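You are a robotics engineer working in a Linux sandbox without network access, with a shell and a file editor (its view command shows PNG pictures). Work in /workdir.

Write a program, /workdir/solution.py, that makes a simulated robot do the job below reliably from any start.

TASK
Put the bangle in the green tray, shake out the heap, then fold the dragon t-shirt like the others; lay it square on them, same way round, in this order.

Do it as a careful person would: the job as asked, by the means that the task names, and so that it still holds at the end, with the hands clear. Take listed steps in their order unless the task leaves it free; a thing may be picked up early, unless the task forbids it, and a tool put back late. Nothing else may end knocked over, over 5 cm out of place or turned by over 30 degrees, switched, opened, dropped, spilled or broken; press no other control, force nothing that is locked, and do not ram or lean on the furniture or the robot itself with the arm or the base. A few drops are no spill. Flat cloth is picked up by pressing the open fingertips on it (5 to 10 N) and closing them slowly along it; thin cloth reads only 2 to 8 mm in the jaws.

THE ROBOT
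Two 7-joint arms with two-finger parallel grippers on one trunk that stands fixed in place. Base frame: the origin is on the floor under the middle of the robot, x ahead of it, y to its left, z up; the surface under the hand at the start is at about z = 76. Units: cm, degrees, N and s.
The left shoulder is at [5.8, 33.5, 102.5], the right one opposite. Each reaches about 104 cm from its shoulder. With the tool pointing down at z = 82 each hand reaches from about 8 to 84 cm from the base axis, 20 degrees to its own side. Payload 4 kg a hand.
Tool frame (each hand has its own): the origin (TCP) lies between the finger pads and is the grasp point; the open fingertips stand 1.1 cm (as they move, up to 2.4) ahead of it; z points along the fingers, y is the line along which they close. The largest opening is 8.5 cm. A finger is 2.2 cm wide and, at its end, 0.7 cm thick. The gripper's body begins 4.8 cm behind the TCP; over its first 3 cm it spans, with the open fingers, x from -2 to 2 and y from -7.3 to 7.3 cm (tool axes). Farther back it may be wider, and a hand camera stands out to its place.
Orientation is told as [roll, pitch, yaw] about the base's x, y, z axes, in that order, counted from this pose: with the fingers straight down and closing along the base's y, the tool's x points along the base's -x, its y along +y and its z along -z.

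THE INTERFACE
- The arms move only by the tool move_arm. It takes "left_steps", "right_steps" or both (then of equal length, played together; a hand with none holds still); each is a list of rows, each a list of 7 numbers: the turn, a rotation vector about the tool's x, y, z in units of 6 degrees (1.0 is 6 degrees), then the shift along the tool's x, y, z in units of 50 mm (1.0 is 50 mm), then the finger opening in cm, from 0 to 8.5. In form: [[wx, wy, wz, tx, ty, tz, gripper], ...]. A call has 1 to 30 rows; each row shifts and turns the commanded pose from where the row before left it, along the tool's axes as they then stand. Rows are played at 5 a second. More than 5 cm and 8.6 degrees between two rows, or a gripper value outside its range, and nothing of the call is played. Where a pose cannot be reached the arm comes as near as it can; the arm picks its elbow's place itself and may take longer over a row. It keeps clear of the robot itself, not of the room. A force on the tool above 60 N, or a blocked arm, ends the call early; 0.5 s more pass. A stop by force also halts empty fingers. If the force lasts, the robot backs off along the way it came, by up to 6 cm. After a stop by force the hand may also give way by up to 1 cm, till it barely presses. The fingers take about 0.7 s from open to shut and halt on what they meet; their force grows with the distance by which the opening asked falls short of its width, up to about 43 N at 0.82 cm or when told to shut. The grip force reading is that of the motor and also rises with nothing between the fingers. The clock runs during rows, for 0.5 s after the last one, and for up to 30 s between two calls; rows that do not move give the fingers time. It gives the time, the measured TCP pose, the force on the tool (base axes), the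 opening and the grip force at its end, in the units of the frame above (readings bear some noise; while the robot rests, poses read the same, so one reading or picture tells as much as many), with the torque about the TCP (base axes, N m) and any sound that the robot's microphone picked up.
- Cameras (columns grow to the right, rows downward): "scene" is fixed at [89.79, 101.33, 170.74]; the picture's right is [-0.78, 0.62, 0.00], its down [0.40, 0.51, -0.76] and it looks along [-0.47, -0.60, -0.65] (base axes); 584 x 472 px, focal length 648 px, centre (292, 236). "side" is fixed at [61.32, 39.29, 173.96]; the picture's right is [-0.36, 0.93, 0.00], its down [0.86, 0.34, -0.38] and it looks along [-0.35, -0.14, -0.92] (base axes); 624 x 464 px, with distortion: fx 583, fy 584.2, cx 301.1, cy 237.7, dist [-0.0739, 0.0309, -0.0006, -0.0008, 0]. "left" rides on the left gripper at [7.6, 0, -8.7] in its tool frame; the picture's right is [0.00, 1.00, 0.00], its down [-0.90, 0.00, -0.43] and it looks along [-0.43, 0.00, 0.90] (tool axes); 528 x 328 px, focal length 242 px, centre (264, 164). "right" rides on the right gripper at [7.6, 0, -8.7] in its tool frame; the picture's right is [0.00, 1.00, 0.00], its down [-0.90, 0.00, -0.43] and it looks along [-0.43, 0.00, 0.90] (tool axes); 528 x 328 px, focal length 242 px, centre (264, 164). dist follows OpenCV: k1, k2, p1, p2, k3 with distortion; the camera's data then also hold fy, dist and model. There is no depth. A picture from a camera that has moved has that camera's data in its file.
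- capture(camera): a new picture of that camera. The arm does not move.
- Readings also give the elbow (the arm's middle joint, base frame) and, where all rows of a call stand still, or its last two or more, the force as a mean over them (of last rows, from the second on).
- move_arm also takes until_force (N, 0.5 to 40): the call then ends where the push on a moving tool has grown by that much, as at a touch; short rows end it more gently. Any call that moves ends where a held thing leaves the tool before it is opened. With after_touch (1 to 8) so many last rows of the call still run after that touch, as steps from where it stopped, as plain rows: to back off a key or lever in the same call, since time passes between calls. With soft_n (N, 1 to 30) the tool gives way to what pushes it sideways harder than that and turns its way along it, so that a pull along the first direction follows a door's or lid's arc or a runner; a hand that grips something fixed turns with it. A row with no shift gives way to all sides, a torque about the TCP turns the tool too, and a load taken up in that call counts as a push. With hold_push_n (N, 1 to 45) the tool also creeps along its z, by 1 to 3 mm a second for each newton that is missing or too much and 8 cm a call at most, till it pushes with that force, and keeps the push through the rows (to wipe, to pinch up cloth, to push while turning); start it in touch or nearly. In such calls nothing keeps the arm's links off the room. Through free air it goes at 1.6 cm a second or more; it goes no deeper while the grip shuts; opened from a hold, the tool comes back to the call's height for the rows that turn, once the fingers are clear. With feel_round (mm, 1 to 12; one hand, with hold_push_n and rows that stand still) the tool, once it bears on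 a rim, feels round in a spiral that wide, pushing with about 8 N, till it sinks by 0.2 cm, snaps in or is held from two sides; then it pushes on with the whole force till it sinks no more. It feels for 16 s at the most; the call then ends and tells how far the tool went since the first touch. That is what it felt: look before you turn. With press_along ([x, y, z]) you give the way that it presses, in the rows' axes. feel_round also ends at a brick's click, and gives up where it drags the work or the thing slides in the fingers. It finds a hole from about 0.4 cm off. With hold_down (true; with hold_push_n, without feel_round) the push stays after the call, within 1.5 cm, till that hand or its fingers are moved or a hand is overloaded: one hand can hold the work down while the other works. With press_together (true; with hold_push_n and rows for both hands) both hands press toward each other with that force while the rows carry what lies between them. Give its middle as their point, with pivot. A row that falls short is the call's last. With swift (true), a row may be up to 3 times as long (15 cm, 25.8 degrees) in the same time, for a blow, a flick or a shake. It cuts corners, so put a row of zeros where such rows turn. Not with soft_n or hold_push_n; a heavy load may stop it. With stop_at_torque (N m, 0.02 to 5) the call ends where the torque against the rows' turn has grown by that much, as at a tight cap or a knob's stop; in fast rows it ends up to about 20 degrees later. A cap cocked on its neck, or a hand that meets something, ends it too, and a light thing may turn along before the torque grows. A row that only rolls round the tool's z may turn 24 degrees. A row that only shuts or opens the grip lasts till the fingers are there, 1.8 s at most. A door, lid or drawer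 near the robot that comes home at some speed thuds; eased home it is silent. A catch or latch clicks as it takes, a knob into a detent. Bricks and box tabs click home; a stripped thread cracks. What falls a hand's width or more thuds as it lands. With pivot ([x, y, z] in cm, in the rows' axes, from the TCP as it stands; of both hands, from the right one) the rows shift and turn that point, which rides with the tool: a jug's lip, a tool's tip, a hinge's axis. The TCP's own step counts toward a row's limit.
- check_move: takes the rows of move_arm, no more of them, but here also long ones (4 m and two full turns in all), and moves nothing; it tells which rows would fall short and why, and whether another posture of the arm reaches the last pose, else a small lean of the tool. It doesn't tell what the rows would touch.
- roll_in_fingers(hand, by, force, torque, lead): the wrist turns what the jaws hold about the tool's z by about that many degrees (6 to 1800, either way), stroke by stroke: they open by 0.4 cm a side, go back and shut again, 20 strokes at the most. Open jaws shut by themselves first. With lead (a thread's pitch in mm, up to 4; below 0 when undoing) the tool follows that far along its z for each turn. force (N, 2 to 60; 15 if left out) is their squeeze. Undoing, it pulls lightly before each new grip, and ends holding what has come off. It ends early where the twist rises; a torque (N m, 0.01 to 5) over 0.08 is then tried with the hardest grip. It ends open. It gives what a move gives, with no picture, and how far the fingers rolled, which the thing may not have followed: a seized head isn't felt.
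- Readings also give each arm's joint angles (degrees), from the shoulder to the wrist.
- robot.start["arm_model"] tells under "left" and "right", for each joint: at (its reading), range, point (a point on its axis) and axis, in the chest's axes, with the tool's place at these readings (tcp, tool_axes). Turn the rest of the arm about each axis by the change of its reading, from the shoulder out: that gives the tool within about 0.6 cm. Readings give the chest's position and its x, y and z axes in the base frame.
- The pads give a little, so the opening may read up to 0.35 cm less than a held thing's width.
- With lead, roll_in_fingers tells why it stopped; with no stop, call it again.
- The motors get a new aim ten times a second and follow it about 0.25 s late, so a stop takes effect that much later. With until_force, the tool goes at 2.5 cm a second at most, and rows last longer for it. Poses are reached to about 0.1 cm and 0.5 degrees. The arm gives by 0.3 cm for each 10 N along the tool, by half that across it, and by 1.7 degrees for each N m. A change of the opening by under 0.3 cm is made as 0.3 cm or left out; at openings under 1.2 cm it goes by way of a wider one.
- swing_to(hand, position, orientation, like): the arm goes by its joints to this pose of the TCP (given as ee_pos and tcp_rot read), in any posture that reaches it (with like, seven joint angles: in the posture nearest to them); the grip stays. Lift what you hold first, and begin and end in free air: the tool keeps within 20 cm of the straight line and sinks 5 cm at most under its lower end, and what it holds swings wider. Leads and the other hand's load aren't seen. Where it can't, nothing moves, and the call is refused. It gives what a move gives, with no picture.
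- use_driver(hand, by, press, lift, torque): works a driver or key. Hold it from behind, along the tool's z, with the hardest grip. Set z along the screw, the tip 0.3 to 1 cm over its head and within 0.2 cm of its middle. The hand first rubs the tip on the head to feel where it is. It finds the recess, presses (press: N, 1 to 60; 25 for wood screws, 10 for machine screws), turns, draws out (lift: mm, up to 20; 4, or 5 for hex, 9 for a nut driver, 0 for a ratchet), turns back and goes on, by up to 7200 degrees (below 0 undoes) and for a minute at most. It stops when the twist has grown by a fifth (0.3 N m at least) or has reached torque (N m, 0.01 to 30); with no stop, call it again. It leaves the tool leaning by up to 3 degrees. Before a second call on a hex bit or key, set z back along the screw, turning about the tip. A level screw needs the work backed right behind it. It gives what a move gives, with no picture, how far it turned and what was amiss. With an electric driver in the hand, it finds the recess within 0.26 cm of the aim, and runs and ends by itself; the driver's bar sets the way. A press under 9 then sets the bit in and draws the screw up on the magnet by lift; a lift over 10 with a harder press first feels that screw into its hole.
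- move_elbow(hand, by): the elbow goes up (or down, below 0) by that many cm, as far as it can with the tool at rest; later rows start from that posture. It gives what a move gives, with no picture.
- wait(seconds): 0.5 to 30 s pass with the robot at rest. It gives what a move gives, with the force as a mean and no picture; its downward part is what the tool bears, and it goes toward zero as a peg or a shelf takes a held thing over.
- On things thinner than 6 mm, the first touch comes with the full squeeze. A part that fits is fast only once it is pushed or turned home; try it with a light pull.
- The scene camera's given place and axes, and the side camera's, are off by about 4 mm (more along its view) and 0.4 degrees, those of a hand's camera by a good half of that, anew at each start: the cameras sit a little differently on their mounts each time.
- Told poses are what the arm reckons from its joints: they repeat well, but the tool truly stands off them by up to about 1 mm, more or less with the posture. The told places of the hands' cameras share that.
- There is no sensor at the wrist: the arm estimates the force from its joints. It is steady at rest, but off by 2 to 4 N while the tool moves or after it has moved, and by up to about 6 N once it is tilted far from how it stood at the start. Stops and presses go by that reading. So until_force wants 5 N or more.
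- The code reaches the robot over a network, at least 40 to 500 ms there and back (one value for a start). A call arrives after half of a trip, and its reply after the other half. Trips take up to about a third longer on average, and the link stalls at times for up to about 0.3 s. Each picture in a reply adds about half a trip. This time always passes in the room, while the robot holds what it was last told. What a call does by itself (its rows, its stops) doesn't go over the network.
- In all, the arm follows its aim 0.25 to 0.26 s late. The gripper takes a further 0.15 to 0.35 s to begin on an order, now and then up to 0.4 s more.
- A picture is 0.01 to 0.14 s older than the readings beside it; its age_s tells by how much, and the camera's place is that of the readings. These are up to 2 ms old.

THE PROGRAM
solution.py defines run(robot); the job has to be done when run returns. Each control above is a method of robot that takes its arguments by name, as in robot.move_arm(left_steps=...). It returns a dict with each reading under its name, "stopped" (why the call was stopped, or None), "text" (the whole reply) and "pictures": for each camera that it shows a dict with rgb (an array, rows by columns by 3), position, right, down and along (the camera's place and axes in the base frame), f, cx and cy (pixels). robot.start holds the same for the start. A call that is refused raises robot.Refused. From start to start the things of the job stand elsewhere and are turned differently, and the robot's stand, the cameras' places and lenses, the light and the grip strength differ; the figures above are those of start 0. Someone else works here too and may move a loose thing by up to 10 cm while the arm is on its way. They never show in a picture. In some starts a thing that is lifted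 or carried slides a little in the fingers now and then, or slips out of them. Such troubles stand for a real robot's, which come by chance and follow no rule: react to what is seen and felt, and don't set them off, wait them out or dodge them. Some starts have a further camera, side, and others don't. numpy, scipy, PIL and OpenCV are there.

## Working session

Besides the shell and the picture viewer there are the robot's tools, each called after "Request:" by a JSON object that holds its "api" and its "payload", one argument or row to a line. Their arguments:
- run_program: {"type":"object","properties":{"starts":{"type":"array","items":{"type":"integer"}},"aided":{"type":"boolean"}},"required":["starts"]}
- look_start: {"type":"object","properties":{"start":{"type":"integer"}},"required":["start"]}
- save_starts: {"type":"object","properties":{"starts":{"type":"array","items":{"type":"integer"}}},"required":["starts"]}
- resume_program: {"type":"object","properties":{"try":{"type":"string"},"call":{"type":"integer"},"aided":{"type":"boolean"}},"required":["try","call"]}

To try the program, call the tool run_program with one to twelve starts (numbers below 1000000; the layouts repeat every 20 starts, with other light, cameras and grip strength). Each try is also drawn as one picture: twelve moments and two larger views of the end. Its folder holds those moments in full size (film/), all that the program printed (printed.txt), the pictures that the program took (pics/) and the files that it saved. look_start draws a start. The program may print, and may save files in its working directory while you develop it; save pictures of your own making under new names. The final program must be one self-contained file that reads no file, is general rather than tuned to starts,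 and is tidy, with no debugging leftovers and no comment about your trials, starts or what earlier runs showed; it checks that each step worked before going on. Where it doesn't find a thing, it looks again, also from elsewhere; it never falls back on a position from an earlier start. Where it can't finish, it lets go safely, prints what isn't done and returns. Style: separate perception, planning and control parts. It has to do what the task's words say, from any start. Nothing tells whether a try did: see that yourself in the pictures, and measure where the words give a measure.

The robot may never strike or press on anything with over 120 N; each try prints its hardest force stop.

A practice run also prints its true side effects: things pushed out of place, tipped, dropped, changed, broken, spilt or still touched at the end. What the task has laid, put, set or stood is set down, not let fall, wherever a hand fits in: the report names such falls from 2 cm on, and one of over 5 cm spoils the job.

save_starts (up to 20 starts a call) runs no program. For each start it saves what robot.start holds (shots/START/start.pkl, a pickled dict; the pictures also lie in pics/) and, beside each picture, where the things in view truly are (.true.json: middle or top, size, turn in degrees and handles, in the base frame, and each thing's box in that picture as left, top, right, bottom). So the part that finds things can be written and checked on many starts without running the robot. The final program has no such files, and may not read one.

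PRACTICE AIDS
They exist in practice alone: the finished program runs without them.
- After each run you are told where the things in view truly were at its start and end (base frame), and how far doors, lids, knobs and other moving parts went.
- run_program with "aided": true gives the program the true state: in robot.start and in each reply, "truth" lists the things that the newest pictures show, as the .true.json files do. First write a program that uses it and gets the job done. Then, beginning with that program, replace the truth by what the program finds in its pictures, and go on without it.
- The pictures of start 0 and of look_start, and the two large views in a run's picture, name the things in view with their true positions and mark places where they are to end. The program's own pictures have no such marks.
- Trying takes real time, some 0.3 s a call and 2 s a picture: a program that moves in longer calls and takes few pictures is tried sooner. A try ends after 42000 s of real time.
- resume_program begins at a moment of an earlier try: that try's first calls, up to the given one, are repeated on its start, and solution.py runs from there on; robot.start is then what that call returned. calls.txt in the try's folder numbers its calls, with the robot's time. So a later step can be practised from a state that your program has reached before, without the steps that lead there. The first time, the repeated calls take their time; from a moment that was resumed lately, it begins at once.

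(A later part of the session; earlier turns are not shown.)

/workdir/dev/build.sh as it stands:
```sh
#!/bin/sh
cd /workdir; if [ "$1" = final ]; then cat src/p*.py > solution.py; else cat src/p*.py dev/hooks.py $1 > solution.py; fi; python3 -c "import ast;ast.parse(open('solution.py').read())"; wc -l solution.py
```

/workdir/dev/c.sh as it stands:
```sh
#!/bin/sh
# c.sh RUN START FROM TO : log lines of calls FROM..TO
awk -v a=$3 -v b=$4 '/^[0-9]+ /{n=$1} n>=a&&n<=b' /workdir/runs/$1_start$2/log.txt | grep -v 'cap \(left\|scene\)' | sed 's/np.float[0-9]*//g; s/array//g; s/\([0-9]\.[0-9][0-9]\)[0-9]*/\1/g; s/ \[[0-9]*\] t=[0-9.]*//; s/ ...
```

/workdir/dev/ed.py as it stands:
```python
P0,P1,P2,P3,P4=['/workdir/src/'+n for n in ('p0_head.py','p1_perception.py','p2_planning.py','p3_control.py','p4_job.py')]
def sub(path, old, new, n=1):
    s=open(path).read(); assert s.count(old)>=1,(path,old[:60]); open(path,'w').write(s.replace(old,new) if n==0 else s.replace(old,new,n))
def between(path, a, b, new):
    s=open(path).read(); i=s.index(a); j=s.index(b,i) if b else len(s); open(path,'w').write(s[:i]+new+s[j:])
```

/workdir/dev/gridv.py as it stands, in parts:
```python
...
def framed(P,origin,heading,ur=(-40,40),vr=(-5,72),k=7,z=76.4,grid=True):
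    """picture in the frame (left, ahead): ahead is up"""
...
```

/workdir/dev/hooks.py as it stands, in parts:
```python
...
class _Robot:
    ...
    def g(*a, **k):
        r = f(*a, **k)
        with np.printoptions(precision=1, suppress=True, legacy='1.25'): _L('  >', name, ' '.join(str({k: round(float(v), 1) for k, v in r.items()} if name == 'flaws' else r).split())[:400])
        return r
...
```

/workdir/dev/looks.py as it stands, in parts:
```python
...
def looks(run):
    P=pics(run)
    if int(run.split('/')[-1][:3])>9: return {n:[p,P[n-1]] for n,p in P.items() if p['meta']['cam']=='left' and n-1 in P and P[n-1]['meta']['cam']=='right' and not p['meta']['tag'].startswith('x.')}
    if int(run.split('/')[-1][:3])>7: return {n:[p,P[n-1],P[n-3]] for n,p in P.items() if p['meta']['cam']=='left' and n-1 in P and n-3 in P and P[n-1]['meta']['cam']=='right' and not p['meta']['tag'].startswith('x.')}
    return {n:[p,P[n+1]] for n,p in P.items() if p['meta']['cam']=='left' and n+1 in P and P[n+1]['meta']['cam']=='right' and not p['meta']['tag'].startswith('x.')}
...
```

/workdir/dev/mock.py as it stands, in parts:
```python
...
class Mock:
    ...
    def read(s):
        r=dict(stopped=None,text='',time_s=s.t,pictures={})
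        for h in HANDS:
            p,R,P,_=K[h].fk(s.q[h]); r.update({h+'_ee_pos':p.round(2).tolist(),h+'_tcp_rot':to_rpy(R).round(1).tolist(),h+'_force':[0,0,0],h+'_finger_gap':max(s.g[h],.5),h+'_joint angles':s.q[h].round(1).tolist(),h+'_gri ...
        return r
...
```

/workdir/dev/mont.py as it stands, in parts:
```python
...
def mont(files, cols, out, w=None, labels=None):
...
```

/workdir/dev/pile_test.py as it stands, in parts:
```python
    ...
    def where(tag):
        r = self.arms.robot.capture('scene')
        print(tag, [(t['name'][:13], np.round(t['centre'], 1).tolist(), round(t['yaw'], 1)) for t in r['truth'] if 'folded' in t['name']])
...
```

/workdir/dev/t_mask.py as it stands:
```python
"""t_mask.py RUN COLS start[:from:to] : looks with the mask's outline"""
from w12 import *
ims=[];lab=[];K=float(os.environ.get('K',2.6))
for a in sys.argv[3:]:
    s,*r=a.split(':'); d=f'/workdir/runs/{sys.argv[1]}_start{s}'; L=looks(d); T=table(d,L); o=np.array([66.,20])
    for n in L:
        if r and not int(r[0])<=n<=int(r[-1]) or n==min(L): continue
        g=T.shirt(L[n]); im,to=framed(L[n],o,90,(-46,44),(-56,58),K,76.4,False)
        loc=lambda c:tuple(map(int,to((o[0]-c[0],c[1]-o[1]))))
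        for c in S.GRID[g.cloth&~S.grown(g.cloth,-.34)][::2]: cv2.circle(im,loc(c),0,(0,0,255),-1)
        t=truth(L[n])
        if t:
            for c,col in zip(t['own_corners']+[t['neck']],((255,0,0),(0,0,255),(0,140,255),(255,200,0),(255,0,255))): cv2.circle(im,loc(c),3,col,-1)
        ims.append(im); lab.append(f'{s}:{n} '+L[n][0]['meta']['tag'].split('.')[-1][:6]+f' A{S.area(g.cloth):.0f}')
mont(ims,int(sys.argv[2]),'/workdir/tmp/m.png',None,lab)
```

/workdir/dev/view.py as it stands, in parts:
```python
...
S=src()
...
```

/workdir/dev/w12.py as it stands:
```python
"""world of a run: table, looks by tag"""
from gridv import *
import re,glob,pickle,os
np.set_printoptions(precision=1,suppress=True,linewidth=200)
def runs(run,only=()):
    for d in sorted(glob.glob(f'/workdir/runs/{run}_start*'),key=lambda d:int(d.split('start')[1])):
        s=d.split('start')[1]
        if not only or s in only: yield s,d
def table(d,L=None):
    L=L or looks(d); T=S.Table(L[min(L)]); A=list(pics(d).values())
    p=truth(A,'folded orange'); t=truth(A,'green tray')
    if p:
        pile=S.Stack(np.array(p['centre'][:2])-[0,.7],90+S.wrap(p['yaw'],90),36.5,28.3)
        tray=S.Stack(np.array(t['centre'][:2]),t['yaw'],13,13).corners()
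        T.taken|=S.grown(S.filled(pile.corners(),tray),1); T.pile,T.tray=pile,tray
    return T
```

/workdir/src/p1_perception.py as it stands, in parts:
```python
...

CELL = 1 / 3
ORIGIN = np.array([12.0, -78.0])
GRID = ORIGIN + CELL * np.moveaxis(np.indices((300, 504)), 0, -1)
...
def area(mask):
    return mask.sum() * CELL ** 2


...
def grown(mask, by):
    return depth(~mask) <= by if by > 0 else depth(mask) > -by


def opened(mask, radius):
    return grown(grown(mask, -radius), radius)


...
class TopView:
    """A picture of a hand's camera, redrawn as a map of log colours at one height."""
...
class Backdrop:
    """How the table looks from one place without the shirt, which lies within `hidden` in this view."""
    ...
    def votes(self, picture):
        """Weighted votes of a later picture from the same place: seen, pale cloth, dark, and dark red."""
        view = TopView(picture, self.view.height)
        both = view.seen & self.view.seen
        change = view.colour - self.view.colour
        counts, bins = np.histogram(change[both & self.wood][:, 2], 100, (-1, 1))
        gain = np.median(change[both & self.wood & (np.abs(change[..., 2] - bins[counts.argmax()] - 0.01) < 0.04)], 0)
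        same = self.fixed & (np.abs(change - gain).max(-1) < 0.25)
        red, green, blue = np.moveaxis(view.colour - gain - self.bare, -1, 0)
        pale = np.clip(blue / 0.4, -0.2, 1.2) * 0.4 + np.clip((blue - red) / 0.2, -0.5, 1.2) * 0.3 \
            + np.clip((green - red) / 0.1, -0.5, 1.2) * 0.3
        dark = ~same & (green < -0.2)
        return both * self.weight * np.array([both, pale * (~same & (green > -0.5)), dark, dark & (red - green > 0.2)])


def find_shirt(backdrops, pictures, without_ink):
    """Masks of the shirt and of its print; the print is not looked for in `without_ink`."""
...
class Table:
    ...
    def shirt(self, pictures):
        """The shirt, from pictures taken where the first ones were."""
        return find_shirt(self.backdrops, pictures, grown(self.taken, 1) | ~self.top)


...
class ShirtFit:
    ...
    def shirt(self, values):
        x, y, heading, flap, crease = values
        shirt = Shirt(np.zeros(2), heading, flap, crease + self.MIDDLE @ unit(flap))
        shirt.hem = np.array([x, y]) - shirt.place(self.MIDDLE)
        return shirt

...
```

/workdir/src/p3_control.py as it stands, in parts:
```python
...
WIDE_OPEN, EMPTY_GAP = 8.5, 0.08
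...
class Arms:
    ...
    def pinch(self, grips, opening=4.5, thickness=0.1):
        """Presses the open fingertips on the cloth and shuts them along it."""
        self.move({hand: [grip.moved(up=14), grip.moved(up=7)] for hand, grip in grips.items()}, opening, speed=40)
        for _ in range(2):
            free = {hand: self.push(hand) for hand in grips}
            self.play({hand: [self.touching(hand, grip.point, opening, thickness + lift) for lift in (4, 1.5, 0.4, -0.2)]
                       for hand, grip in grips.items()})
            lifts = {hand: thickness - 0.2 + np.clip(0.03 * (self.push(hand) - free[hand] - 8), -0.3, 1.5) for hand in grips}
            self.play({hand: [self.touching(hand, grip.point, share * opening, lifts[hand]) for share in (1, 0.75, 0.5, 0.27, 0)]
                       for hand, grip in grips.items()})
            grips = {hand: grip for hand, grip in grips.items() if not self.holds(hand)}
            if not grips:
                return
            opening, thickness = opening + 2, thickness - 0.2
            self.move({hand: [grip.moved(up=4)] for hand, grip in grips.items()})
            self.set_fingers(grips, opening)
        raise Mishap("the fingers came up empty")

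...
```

View /workdir/tmp/m.png

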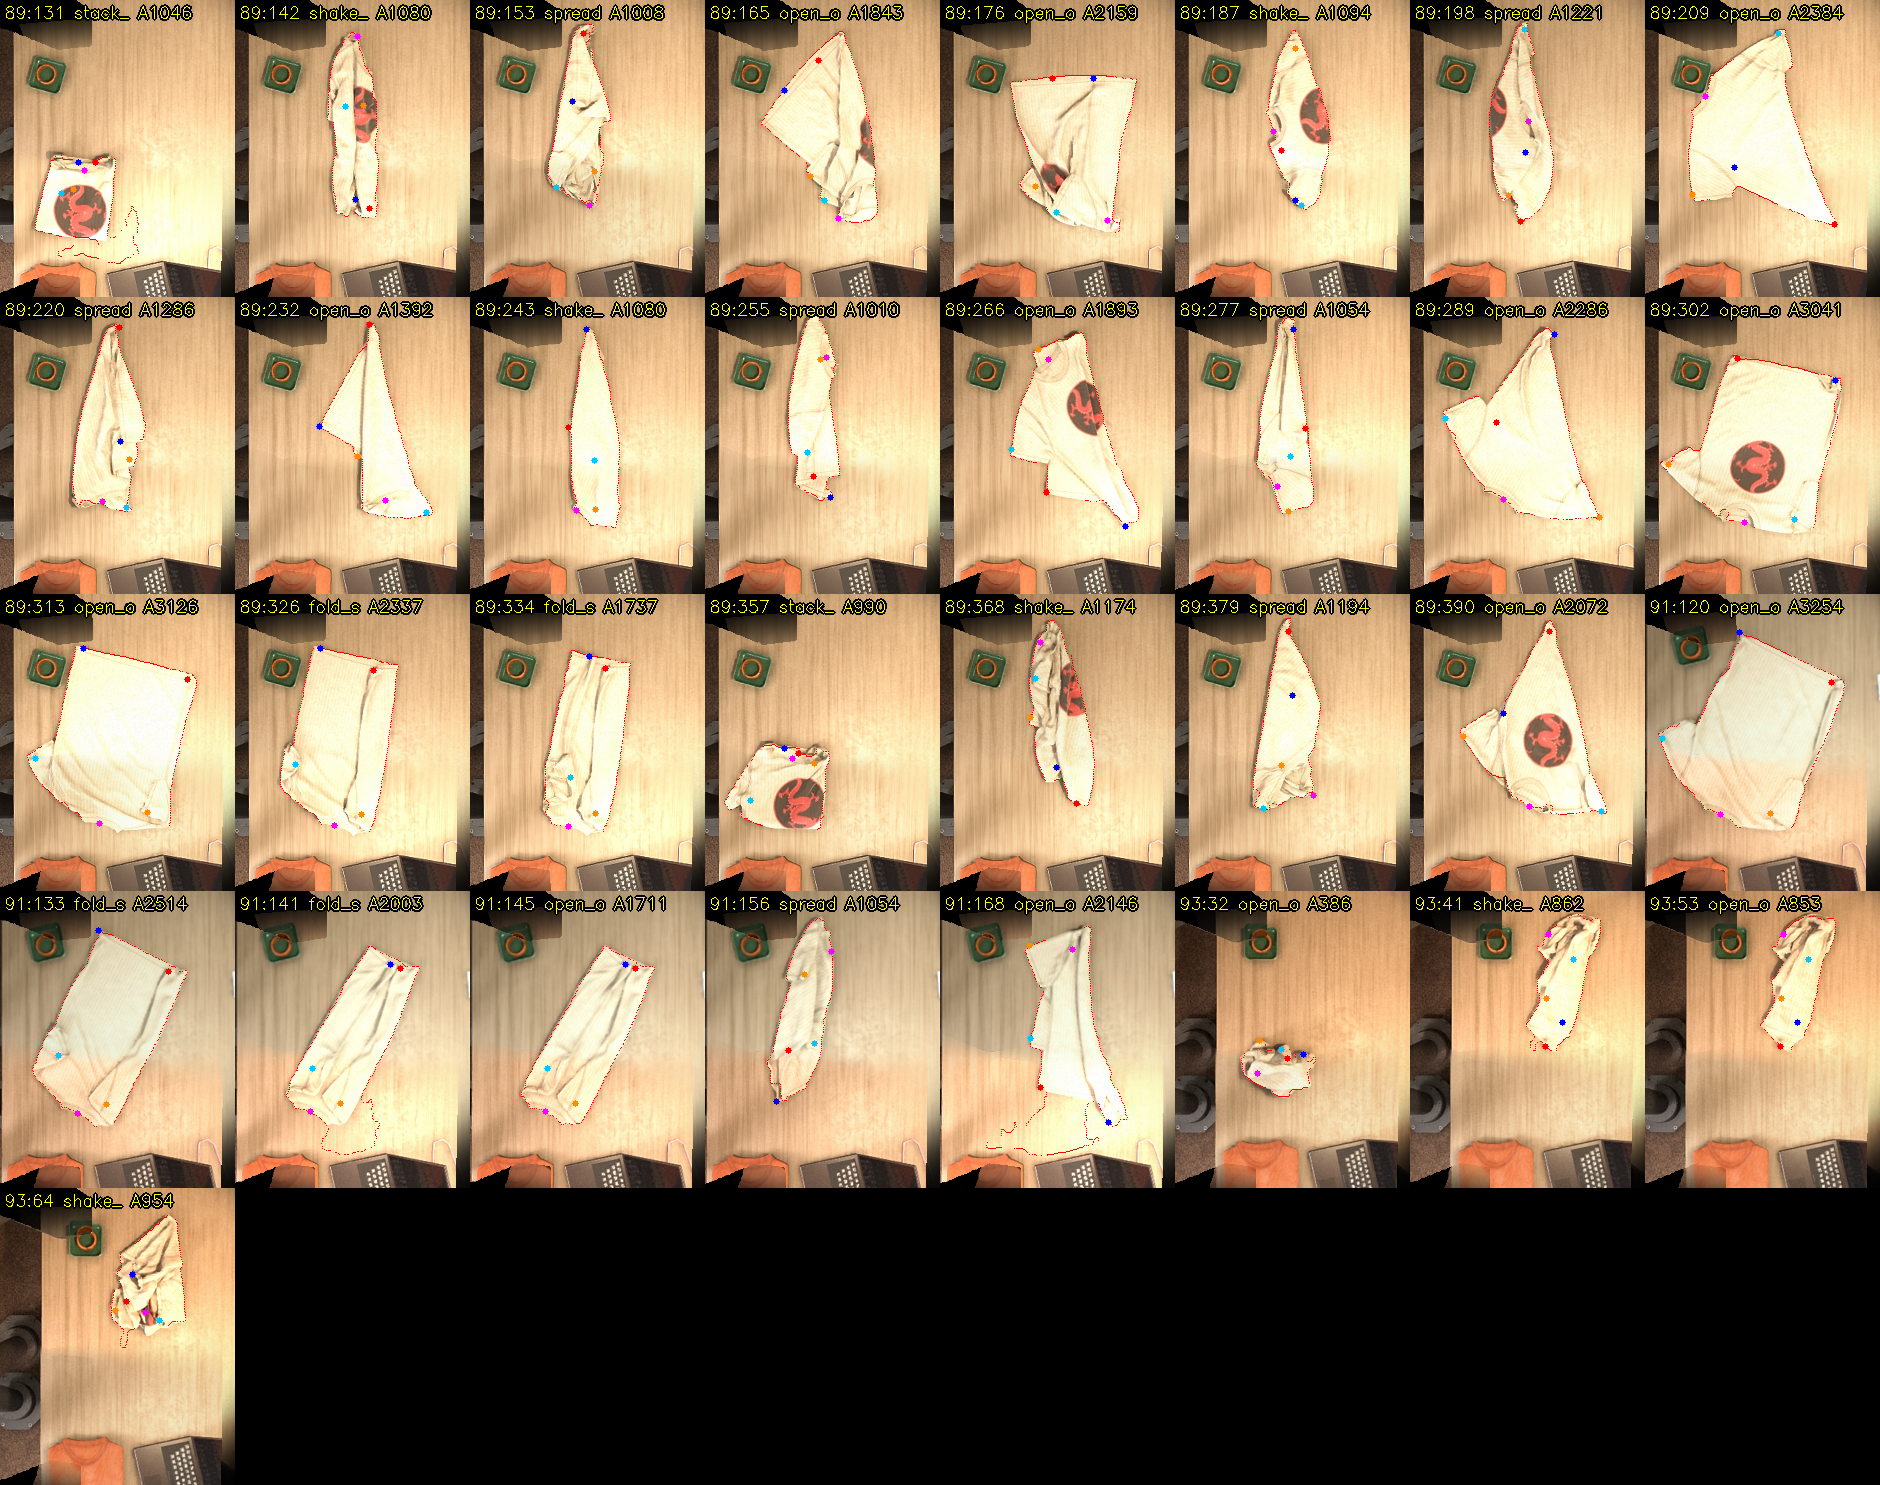

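```bash
cd /workdir/dev && cat > t_votes.py <<'E'
"""t_votes.py RUN start:n ... : reference, picture, change and pale score for each camera"""
from w12 import *
ims=[];lab=[];C={}
def show(a): return np.ascontiguousarray(np.clip(a,0,255).astype(np.uint8).transpose(1,0,2)[::-1][20:400])
for a in sys.argv[2:]:
    s,n=a.split(':'); n=int(n); d=f'/workdir/runs/{sys.argv[1]}_start{s}'
    if s not in C: L=looks(d); C[s]=L,table(d,L)
    L,T=C[s]
    for b,p in zip(T.backdrops,L[n]):
        v=S.TopView(p); both=v.seen&b.view.seen; ch=v.colour-b.view.colour; w=both&b.wood
        counts, bins = np.histogram(ch[w][:, 2], 100, (-1, 1)); gain=np.median(ch[w&(np.abs(ch[...,2]-bins[counts.argmax()]-.01)<.04)],0)
        print(a,p['meta']['cam'],'gain',(100*gain).round(),'pct',(100*np.percentile(ch[w][:,2],(2,10,30,50,70,90,98))).round(), 'cam shift',(np.array(p['position'])-b.view.camera))
        vo=b.votes(p); pale=vo[1]/(vo[0]+1e-20)
        ims+=[show((np.exp(b.view.colour)-8)*b.view.seen[...,None]),show((np.exp(v.colour)-8)*v.seen[...,None]),show((128+400*(v.colour-gain-b.bare))*both[...,None])]; lab+=[a,'','']
mont(ims,6,'/workdir/tmp/m.png',None,lab)
E
python3 t_votes.py 019 89:131 91:141 91:145 93:64
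```

```text
89:131 left gain [-1. -2. -2.] pct [-7. -4. -3. -2. -1.  0.  4.] cam shift [ 0.1 -0.1 -0.1]
89:131 right gain [23. 25. 25.] pct [20. 24. 25. 25. 26. 27. 33.] cam shift [ 0.2  0.1 -0.1]
91:141 left gain [6. 6. 6.] pct [-1.  5.  6.  6.  7. 32. 43.] cam shift [ 0.1 -0.2 -0.1]
91:141 right gain [15. 16. 17.] pct [10. 15. 16. 17. 18. 53. 64.] cam shift [-0.   0.  -0.1]
91:145 left gain [5. 5. 5.] pct [-2.  4.  4.  5.  5. 31. 42.] cam shift [ 0.1 -0.1 -0.2]
91:145 right gain [7. 8. 8.] pct [ 1.  6.  8.  8. 10. 45. 55.] cam shift [-0.1  0.1 -0. ]
93:64 left gain [0. 0. 0.] pct [-21.  -3.  -1.   0.   1.  14.  37.] cam shift [-0.3  0.2 -0.1]
93:64 right gain [-2. -2. -2.] pct [-15.  -5.  -3.  -2.  -1.  28.  47.] cam shift [-0.1 -0.  -0. ]
```

View /workdir/tmp/m.png

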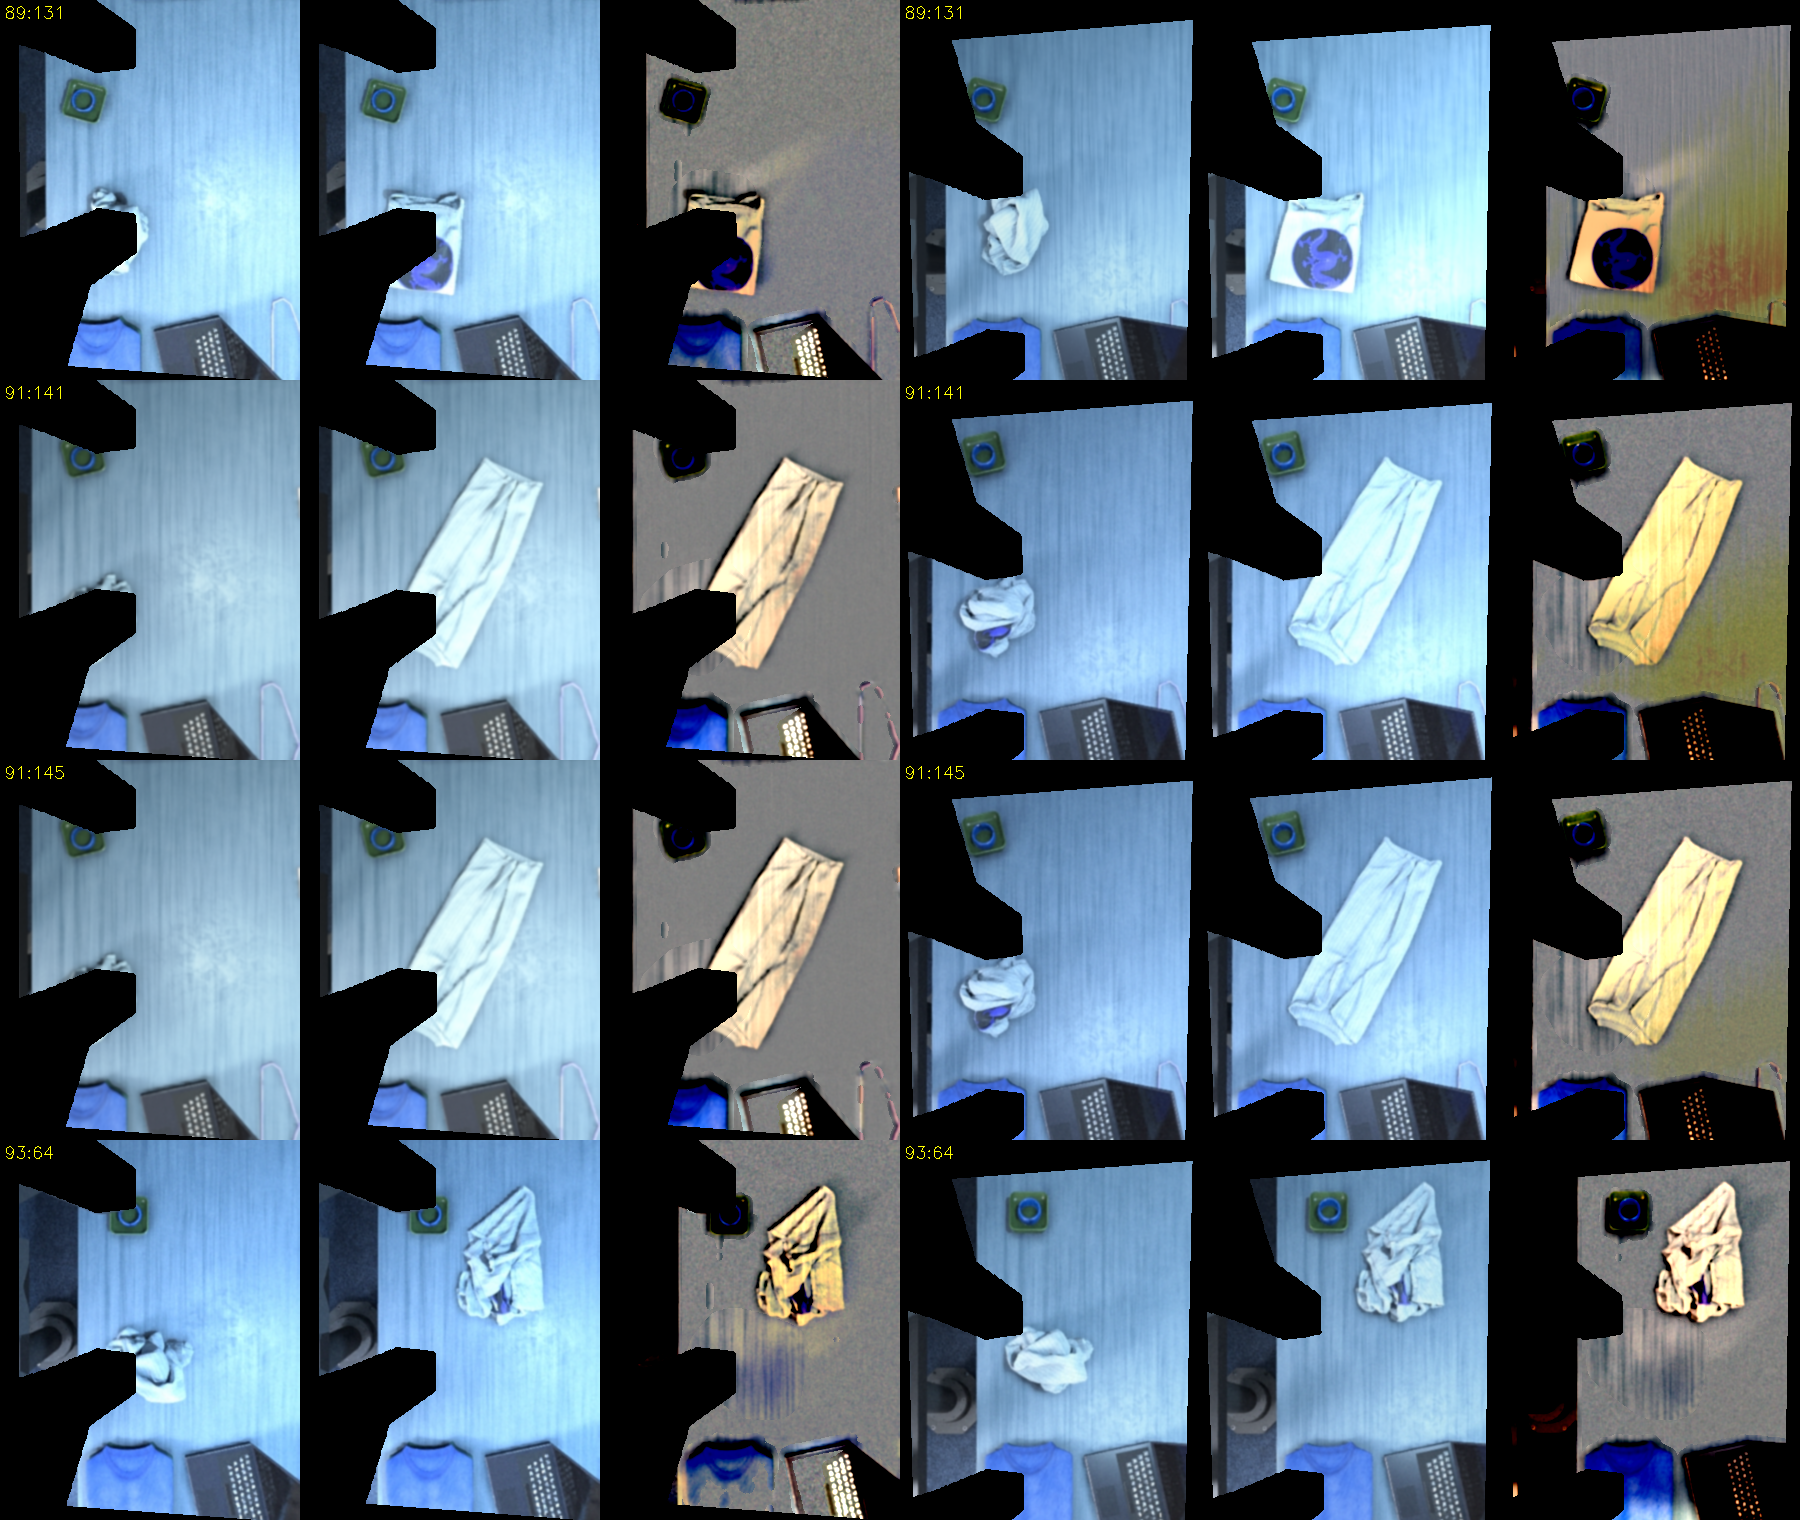

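```bash
cd /workdir && mkdir -p tmp/src019 && cp src/*.py tmp/src019/ && cd dev && cat > e19.py <<'E'
from ed import *
sub(P1,'''        red, green, blue = np.moveaxis(view.colour - gain - self.bare, -1, 0)
''','''        red, green, blue = np.moveaxis(view.colour - np.minimum(self.bare + gain, WHITE), -1, 0)
        red = np.where(view.colour[..., 0] > WHITE - 0.02, np.maximum(red, 2 * green - blue), red)
''')
sub(P1,'''CELL = 1 / 3
''','''CELL, WHITE = 1 / 3, np.log(255 + 8)
''')
sub(P3,'opening, thickness = opening + 2, thickness - 0.2','opening, thickness = min(opening + 2, WIDE_OPEN), thickness - 0.2')
E
python3 e19.py && sh build.sh && cat view.py | head -20 && cat > t_cmp.py <<'E'
"""masks of the current source against those of tmp/src019"""
import os; os.environ['OMP_NUM_THREADS']='1'
from w12 import *
import types
O=types.ModuleType('O'); sys.modules['O']=O; exec(''.join(open(f).read() for f in sorted(glob.glob('/workdir/tmp/src019/p*.py'))),O.__dict__)
def one(a):
    s,d=a; cv2.setNumThreads(1); L=looks(d); T=table(d,L); out=[]; B=[]
    for b in T.backdrops: o=O.Backdrop.__new__(O.Backdrop); o.__dict__=b.__dict__; B.append(o)
    for n in list(L)[1:]:
        try: g=T.shirt(L[n]); h=O.find_shirt(B,L[n],S.grown(T.taken,1)|~T.top)
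        except Exception as e: continue
        more,less=S.area(S.opened(g.cloth&~h.cloth,.4)),S.area(S.opened(h.cloth&~g.cloth,.4)); im=None
        if more+less>5:
            o=np.array([66.,20]); im,to=framed(L[n],o,90,(-46,44),(-56,58),2.6,76.4,False); loc=lambda c:tuple(map(int,to((o[0]-c[0],c[1]-o[1]))))
            for m,col in ((h.cloth,(255,0,0)),(g.cloth,(0,0,255))):
                for c in S.GRID[m&~S.grown(m,-.34)]: cv2.circle(im,loc(c),0,col,-1)
        out.append((more+less,f'{s}:{n} +{more:.0f} -{less:.0f}',im,S.area(g.cloth)-S.area(h.cloth)))
    return out
from multiprocessing import Pool
R=sum(Pool(os.cpu_count()).map(one,[a for r in sys.argv[1:] for a in runs(r)]),[]); R.sort(key=lambda r:-r[0])
print(len(R),[r[1] for r in R[:40]],np.percentile([r[3] for r in R],(5,25,50,75,95)))
R=[r for r in R if r[2] is not None][:24]; mont([r[2] for r in R],8,'/workdir/tmp/m.png',None,[r[1] for r in R])
E
timeout 560 python3 t_cmp.py 015 016 019
```

```text
1629 solution.py
import sys,json,cv2,numpy as np,time
sys.path.insert(0,'/workdir/dev'); from mont import mont; from ortho import load
def src(*parts):
    import types,glob
    m=types.ModuleType('S'); sys.modules['S']=m
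    exec(compile(''.join(open(f).read() for f in sorted(glob.glob('/workdir/src/p*.py'))),'S','exec'),m.__dict__); return m
S=src()
def rgbmap(pics,z=76.3):
    V=[S.TopView(p,z) for p in pics]; W=[v.seen/(400+S.norm(S.GRID-v.camera[:2])**2)**4 for v in V]
    return np.ascontiguousarray((sum(w[...,None]*(np.exp(v.colour)-8) for v,w in zip(V,W))/(sum(W)[...,None]+1e-30)).clip(0,255).astype(np.uint8)[...,::-1])
def outline(im,m,c): cv2.drawContours(im,cv2.findContours(m.astype(np.uint8),cv2.RETR_LIST,cv2.CHAIN_APPROX_NONE)[0],-1,c,1)
def poly(im,P,c): cv2.polylines(im,[S.cells(P)],True,c,1)
def dot(im,p,c,r=2): cv2.circle(im,tuple(map(int,S.cells(p))),r,c,-1)
def up(im): return np.ascontiguousarray(im[::-1,::-1])
487 ['91:168 +4 -570', '53:34 +0 -507', '91:141 +0 -305', '89:131 +0 -238', '69:210 +0 -182', '87:34 +7 -39', '89:313 +0 -29', '81:135 +0 -26', '53:81 +0 -24', '63:37 +0 -22', '82:32 +0 -20', '97:118 +0 -18', '93:64 +0 -17', '89:87 +0 -17', '65:33 +0 -15', '42:36 +0 -15', '89:401 +0 -13', '69:82 +0 -13', '69:164 +0 -13', '89:108 +0 -12', '81:67 +0 -11', '93:41 +0 -11', '87:132 +0 -10', '98:32 +0 -10', '97:110 +0 -9', '85:35 +0 -9', '89:100 +0 -8', '97:34 +0 -8', '53:178 +0 -8', '82:63 +0 -8', '69:53 +0 -7', '88:231 +0 -7', '87:76 +0 -7', '71:136 +0 -7', '89:153 +0 -6', '89:379 +0 -6', '53:151 +0 -5', '72:32 +0 -5', '81:89 +0 -5', '81:35 +0 -4'] [-16.4  -2.8  -0.2   0.    0. ]
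```

View /workdir/tmp/m.png

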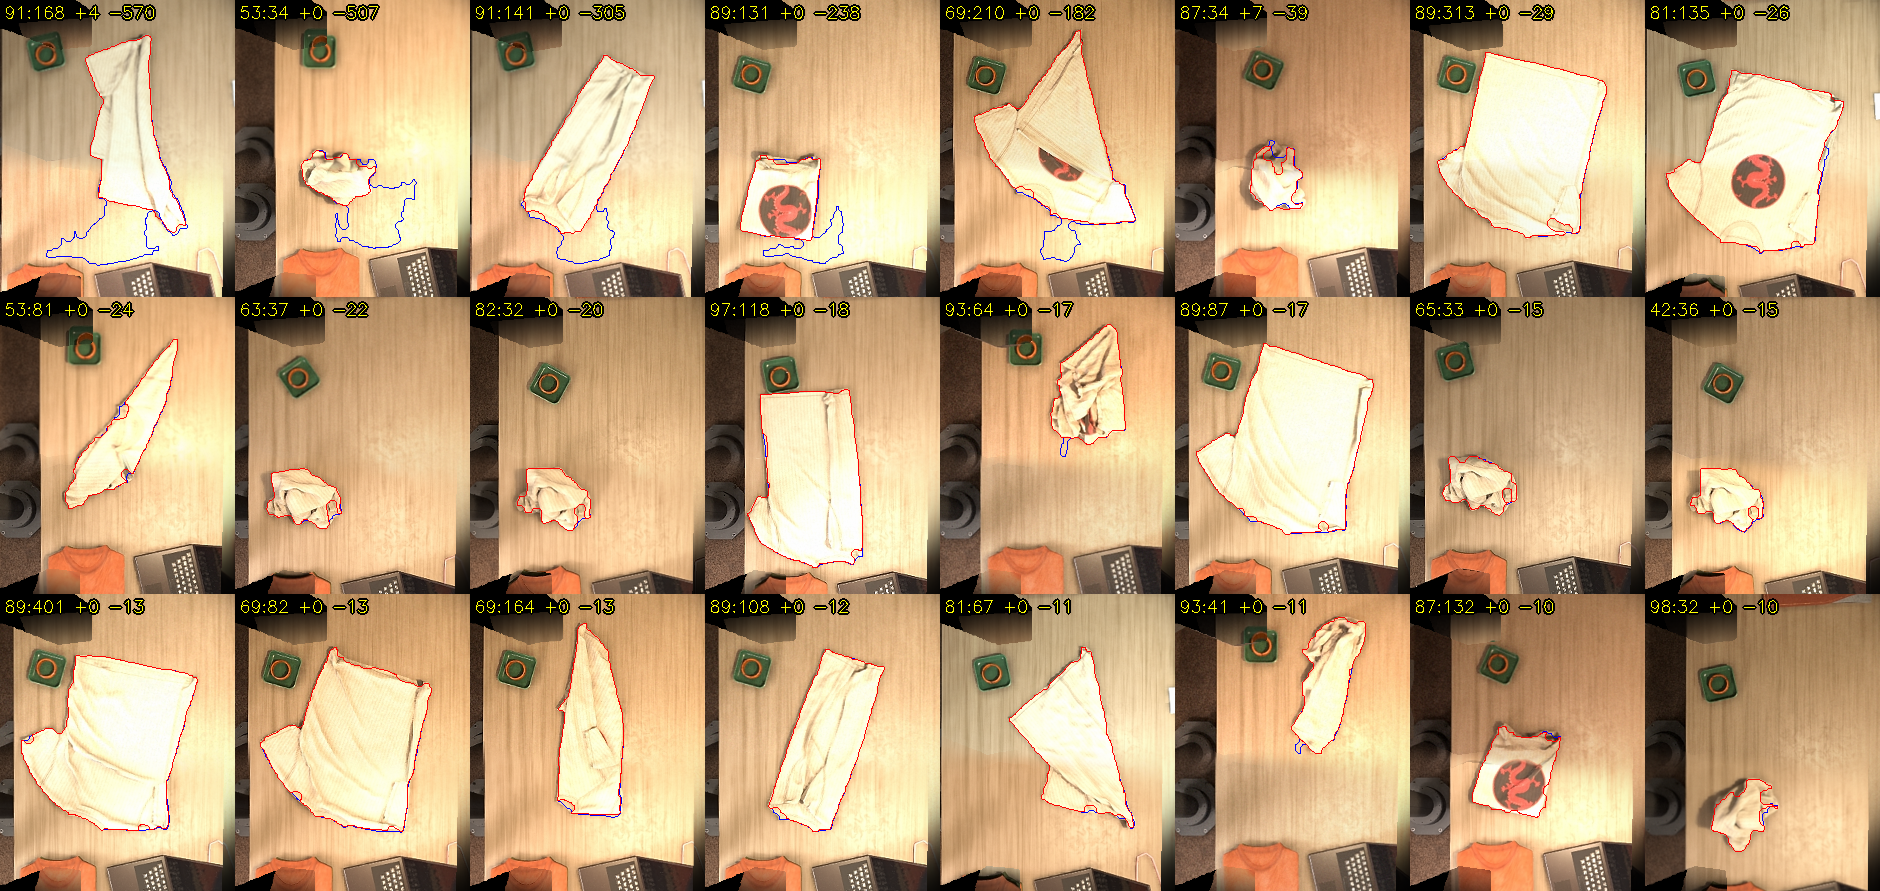

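```bash
cd /workdir/dev && cat > e20.py <<'E'
from ed import *
sub(P1,'np.maximum(red, 2 * green - blue)','np.maximum(red, 3 * green - 2 * blue)')
sub(P1,'''        return both * self.weight * np.array(''','''        weight = self.weight * np.exp(-20 * np.maximum(self.bare[..., 0] + gain[0] - WHITE, 0))
        return both * weight * np.array(''')
E
python3 e20.py && sh build.sh && timeout 560 python3 t_cmp.py 015 016 019
```

```text
1630 solution.py
487 ['91:168 +0 -561', '53:34 +9 -501', '91:141 +0 -279', '89:131 +5 -235', '69:210 +1 -180', '89:313 +0 -29', '63:37 +0 -20', '93:64 +0 -17', '53:178 +12 -4', '89:401 +0 -10', '69:69 +1 -10', '69:164 +1 -9', '87:34 +7 -3', '69:82 +3 -6', '53:81 +0 -7', '97:110 +0 -7', '69:53 +6 -0', '97:34 +0 -5', '81:67 +0 -5', '93:41 +0 -4', '42:124 +3 -1', '87:76 +0 -3', '87:101 +0 -3', '81:123 +2 -0', '81:35 +0 -2', '69:33 +0 -2', '62:196 +0 -2', '53:151 +0 -2', '58:101 +0 -2', '89:243 +1 -0', '68:112 +0 -1', '81:89 +0 -1', '62:66 +0 -1', '69:198 +1 -1', '82:183 +0 -1', '59:213 +0 -1', '87:109 +0 -1', '98:32 +0 -1', '53:129 +1 -0', '62:34 +0 -1'] [-6.7 -0.2  0.   0.   0. ]
```

View /workdir/tmp/m.png

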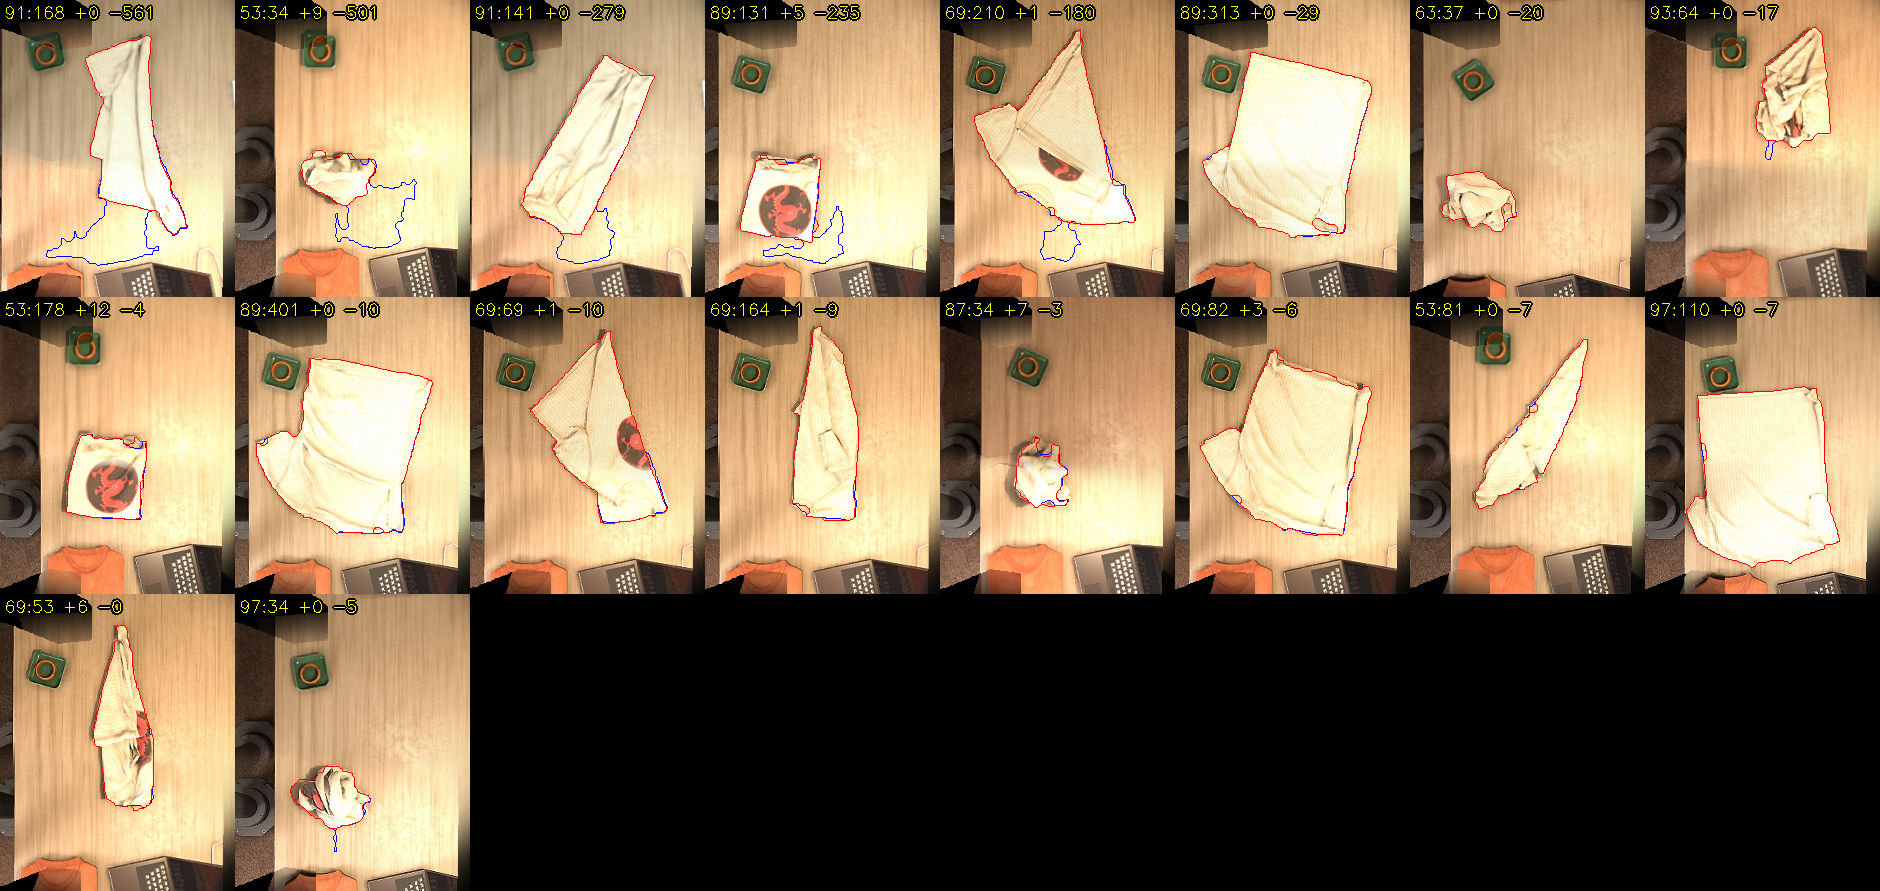

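```bash
cd /workdir/dev && K=2.3 python3 t_mask.py 019 9 98:30:310 96:60:145 && python3 t_why.py 019 98:64 98:98 98:131 98:239 98:251 96:64 96:120 92:65 97:65; sh c.sh 019 98 166 174 | cut -c1-260;  sh c.sh 019 93 42 50 | cut -c1-260; sh c.sh 019 82 158 166 | cut -c1-260
```

```text
98:64 edge 38 tray [50.1 43.4] hem [94.6 53.8] head 239 flap 316 crease -10 misfit 0.141 up True open False
   side 1 [None, array([88. , -5.7])]
   side -1 [None, array([43.3, 18.3])]
98:98 edge 38 tray [50.1 43.4] hem [115.7  47.5] head 234 flap 318 crease -24 misfit 0.117 up False open False
   side 1 [array([55.7, 25.3]), None]
   side -1 [None, None]
98:131 edge 38 tray [50.1 43.4] hem [109.9  -0.5] head 144 flap 224 crease -16 misfit 0.055 up False open False
   side 1 [array([ 95.3, -16. ]), array([49., 12.])] heading 149 single [False, True] pair False admits None
   side -1 [None, array([81.3, 53. ])]
98:239 edge 38 tray [50.1 43.4] hem [74. 39.] head 270 flap 352 crease 15 misfit 0.037 up False open False
   side 1 [None, array([ 95. , -18.3])]
   side -1 [array([52.3, 33.7]), array([ 47.7, -17.3])] heading -95 single [True, True] pair True admits [np.True_, np.True_]
98:251 edge 38 tray [50.1 43.4] hem [68.2 38.7] head -87 flap 269 crease -6 misfit 0.098 up True open False
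   side 1 [array([90. , 29.3]), array([ 95.7, -17. ])] heading -83 single [True, True] pair True admits [np.True_, np.True_]
   side -1 [array([46.3, 25.7]), array([ 45.3, -18.7])] heading -91 single [True, True] pair True admits [np.True_, np.True_]
96:64 edge 22 tray [37.  46.6] hem [104.    5.2] head 152 flap 229 crease -16 misfit 0.039 up False open False
   side 1 [array([ 90.7, -11. ]), array([42.,  9.])] heading 158 single [True, True] pair True admits [np.True_, np.True_]
   side -1 [None, array([67. , 54.3])]
96:120 edge 22 tray [37.  46.6] hem [69.  -3.8] head 65 flap 141 crease 24 misfit 0.085 up False open False
   side 1 [array([51.7,  7. ]), array([69.7, 58.3])] heading 71 single [True, False] pair False admits None
   side -1 [array([ 90.7, -11.7]), None]
92:65 edge 37 tray [54.  60.3] hem [63.7 14. ] head 44 flap 139 crease 19 misfit 0.057 up False open False
   side 1 [None, array([86.7, 71.7])]
   side -1 [array([81. ,  0.7]), array([48. , 41.7])] heading 129 single [True, True] pair False admits None
97:65 edge 37 tray [51.3 48. ] hem [110.6   6.7] head 146 flap 225 crease -18 misfit 0.037 up False open False
   side 1 [array([ 95.7, -10.3]), array([49. , 16.3])] heading 150 single [True, True] pair False admits None
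   side -1 [None, array([78. , 59.7])]
166 +3.6 take_heap.take_end 12 l[79.6,-14.0,91.6] F[3,-1,-2] g4.99 r[60.3,-45.8,112.2] F[-1,-1,-2] g4.99 
167 +1.6 take_heap.take_end.pinch 4 l[79.8,-13.9,84.9] F[2,-1,-1] g4.99 r[60.3,-45.8,112.2] F[-2,-1,-2] g4.99 
168 +1.4 take_heap.take_end.pinch 4 l[79.8,-14.1,78.5] F[3,-1,0] g5.05 r[60.2,-45.8,112.2] F[-2,-1,-2] g4.99 
169 +7.4 take_heap.take_end.pinch 5 l[79.9,-14.1,78.7] F[3,0,4] g0.55 r[60.2,-45.8,112.3] F[-2,-1,-2] g4.99 
  > best_frame Shirt(hem=([81.,54.]),heading=75
170 +3.6 shake_out.draw_out 15 l[60.2,-19.6,155.0] F[5,1,-3] g0.0 r[60.2,-45.8,112.2] F[-1,-2,-2] g4.99 stopped in row 14 (left hand): the held thing left the tool; the commanded pose is now the measured one stopped in row 14 (left hand): the held thing left t
  ! Mishap stopped in row 14 (left hand): the held thing left the tool; the commanded pose is now the measured one
171 +1.9 carry_on.put_down.release 3 l[60.2,-19.7,160.5] F[6,0,-4] g3.48 r[60.0,-45.8,118.3] F[-1,0,0] g3.48 
172 +3.1 open_out 10 l[56.6,36.0,136.8] F[2,2,-1] g8.53 r[52.7,-7.1,133.8] F[-1,1,-1] g8.53 
173 cap right open_out ([[76.7,-9.5,77.0],[64.4,-27.7,76.1],[65.3,-24.8,81.4],[62.8,-26.3,78.0]],0.11)
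42 +3.2 shake_out.take_end 9 l[68.9,19.1,92.2] F[-1,0,-1] g5.04 r[60.3,-45.9,112.2] F[0,1,1] g5.04 
43 +1.5 shake_out.take_end.pinch 4 l[69.1,19.0,85.5] F[-1,0,1] g5.04 r[60.3,-45.9,112.3] F[-1,0,2] g5.04 
44 +1.5 shake_out.take_end.pinch 4 l[69.0,19.0,78.1] F[-1,-1,3] g5.04 r[60.3,-45.9,112.3] F[0,0,1] g5.04 
45 +6.8 shake_out.take_end.pinch 5 l[68.9,19.2,78.4] F[-3,2,8] g0.0 r[60.3,-45.9,112.3] F[-1,0,1] g5.04 
46 +1.3 shake_out.take_end.pinch 3 l[69.0,18.8,81.9] F[-1,1,-1] g0.0 r[60.3,-45.9,112.3] F[0,0,0] g5.04 
47 +1.9 shake_out.take_end.pinch.set_fingers 1 l[69.0,18.8,82.0] F[-1,-1,-2] g7.08 r[60.3,-45.9,112.3] F[0,0,0] g5.04 
48 +1.5 shake_out.take_end.pinch 4 l[69.0,19.0,77.6] F[-1,0,4] g7.08 r[60.3,-45.9,112.3] F[0,0,0] g5.04 
49 +2.2 shake_out.take_end.pinch 5 l[69.2,18.9,78.4] F[-1,2,2] g0.0 r[60.3,-45.9,112.3] F[-1,0,0] g5.04 stopped in row 5 (left hand): the held thing left the tool; the commanded pose is now the measured one stopped in row 5 (left hand): the held thing left the
  ! Mishap stopped in row 5 (left hand): the held thing left the tool; the commanded pose is now the measured one
50 +1.3 carry_on.put_down.release 3 l[69.1,18.9,84.3] F[0,0,-1] g3.48 r[60.0,-45.9,118.2] F[0,1,0] g3.52 
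158 +7.0 lay_by_side.hang_up.pinch 11 l[45.8,30.4,85.3] F[1,0,0] g4.51 r[83.7,-5.8,84.9] F[-2,-3,1] g4.48 
159 +1.4 lay_by_side.hang_up.pinch 4 l[46.1,30.3,78.4] F[-1,1,5] g4.55 r[83.8,-5.4,78.6] F[-4,-5,4] g4.51 
160 +7.8 lay_by_side.hang_up.pinch 5 l[46.3,30.4,78.5] F[3,1,12] g0.45 r[83.9,-5.2,78.8] F[-1,-1,7] g0.38 
161 +4.2 lay_by_side.hang_up 18 l[43.0,52.8,142.4] F[0,1,-2] g0.35 r[27.5,10.5,142.9] F[-1,-2,-3] g0.32 
162 +3.6 lay_by_side.hang_up.stretch 13 l[45.2,58.2,142.4] F[0,0,-3] g0.35 r[25.3,4.9,142.8] F[-1,-2,-2] g0.0 stopped in row 13 (left hand): the force on the tool changed by as much as was asked; the commanded pose now lies on the row's line,as far along as th
163 +1.1 lay_by_side.hang_up.stretch 2 l[44.9,57.5,142.4] F[-1,0,-1] g0.35 r[25.7,5.6,142.8] F[-3,-4,0] g0.0 
  ! Mishap the fingers hold nothing
164 +4.0 carry_on 11 l[44.9,57.6,142.4] F[-1,0,-3] g0.35 r[59.9,-46.1,112.6] F[-1,1,0] g8.47 
  > best_frame Shirt(hem=([87.,58.]),heading=70
165 +5.6 carry_on.spread.draw_out 23 l[58.5,-13.7,158.3] F[-1,3,-3] g0.35 r[59.9,-46.1,112.5] F[-1,0,1] g8.47 
166 +3.5 carry_on.spread.draw_out.shake 12 l[58.6,-13.6,158.4] F[-1,4,-3] g0.35 r[59.9,-46.1,112.5] F[0,-2,1] g8.47 
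```

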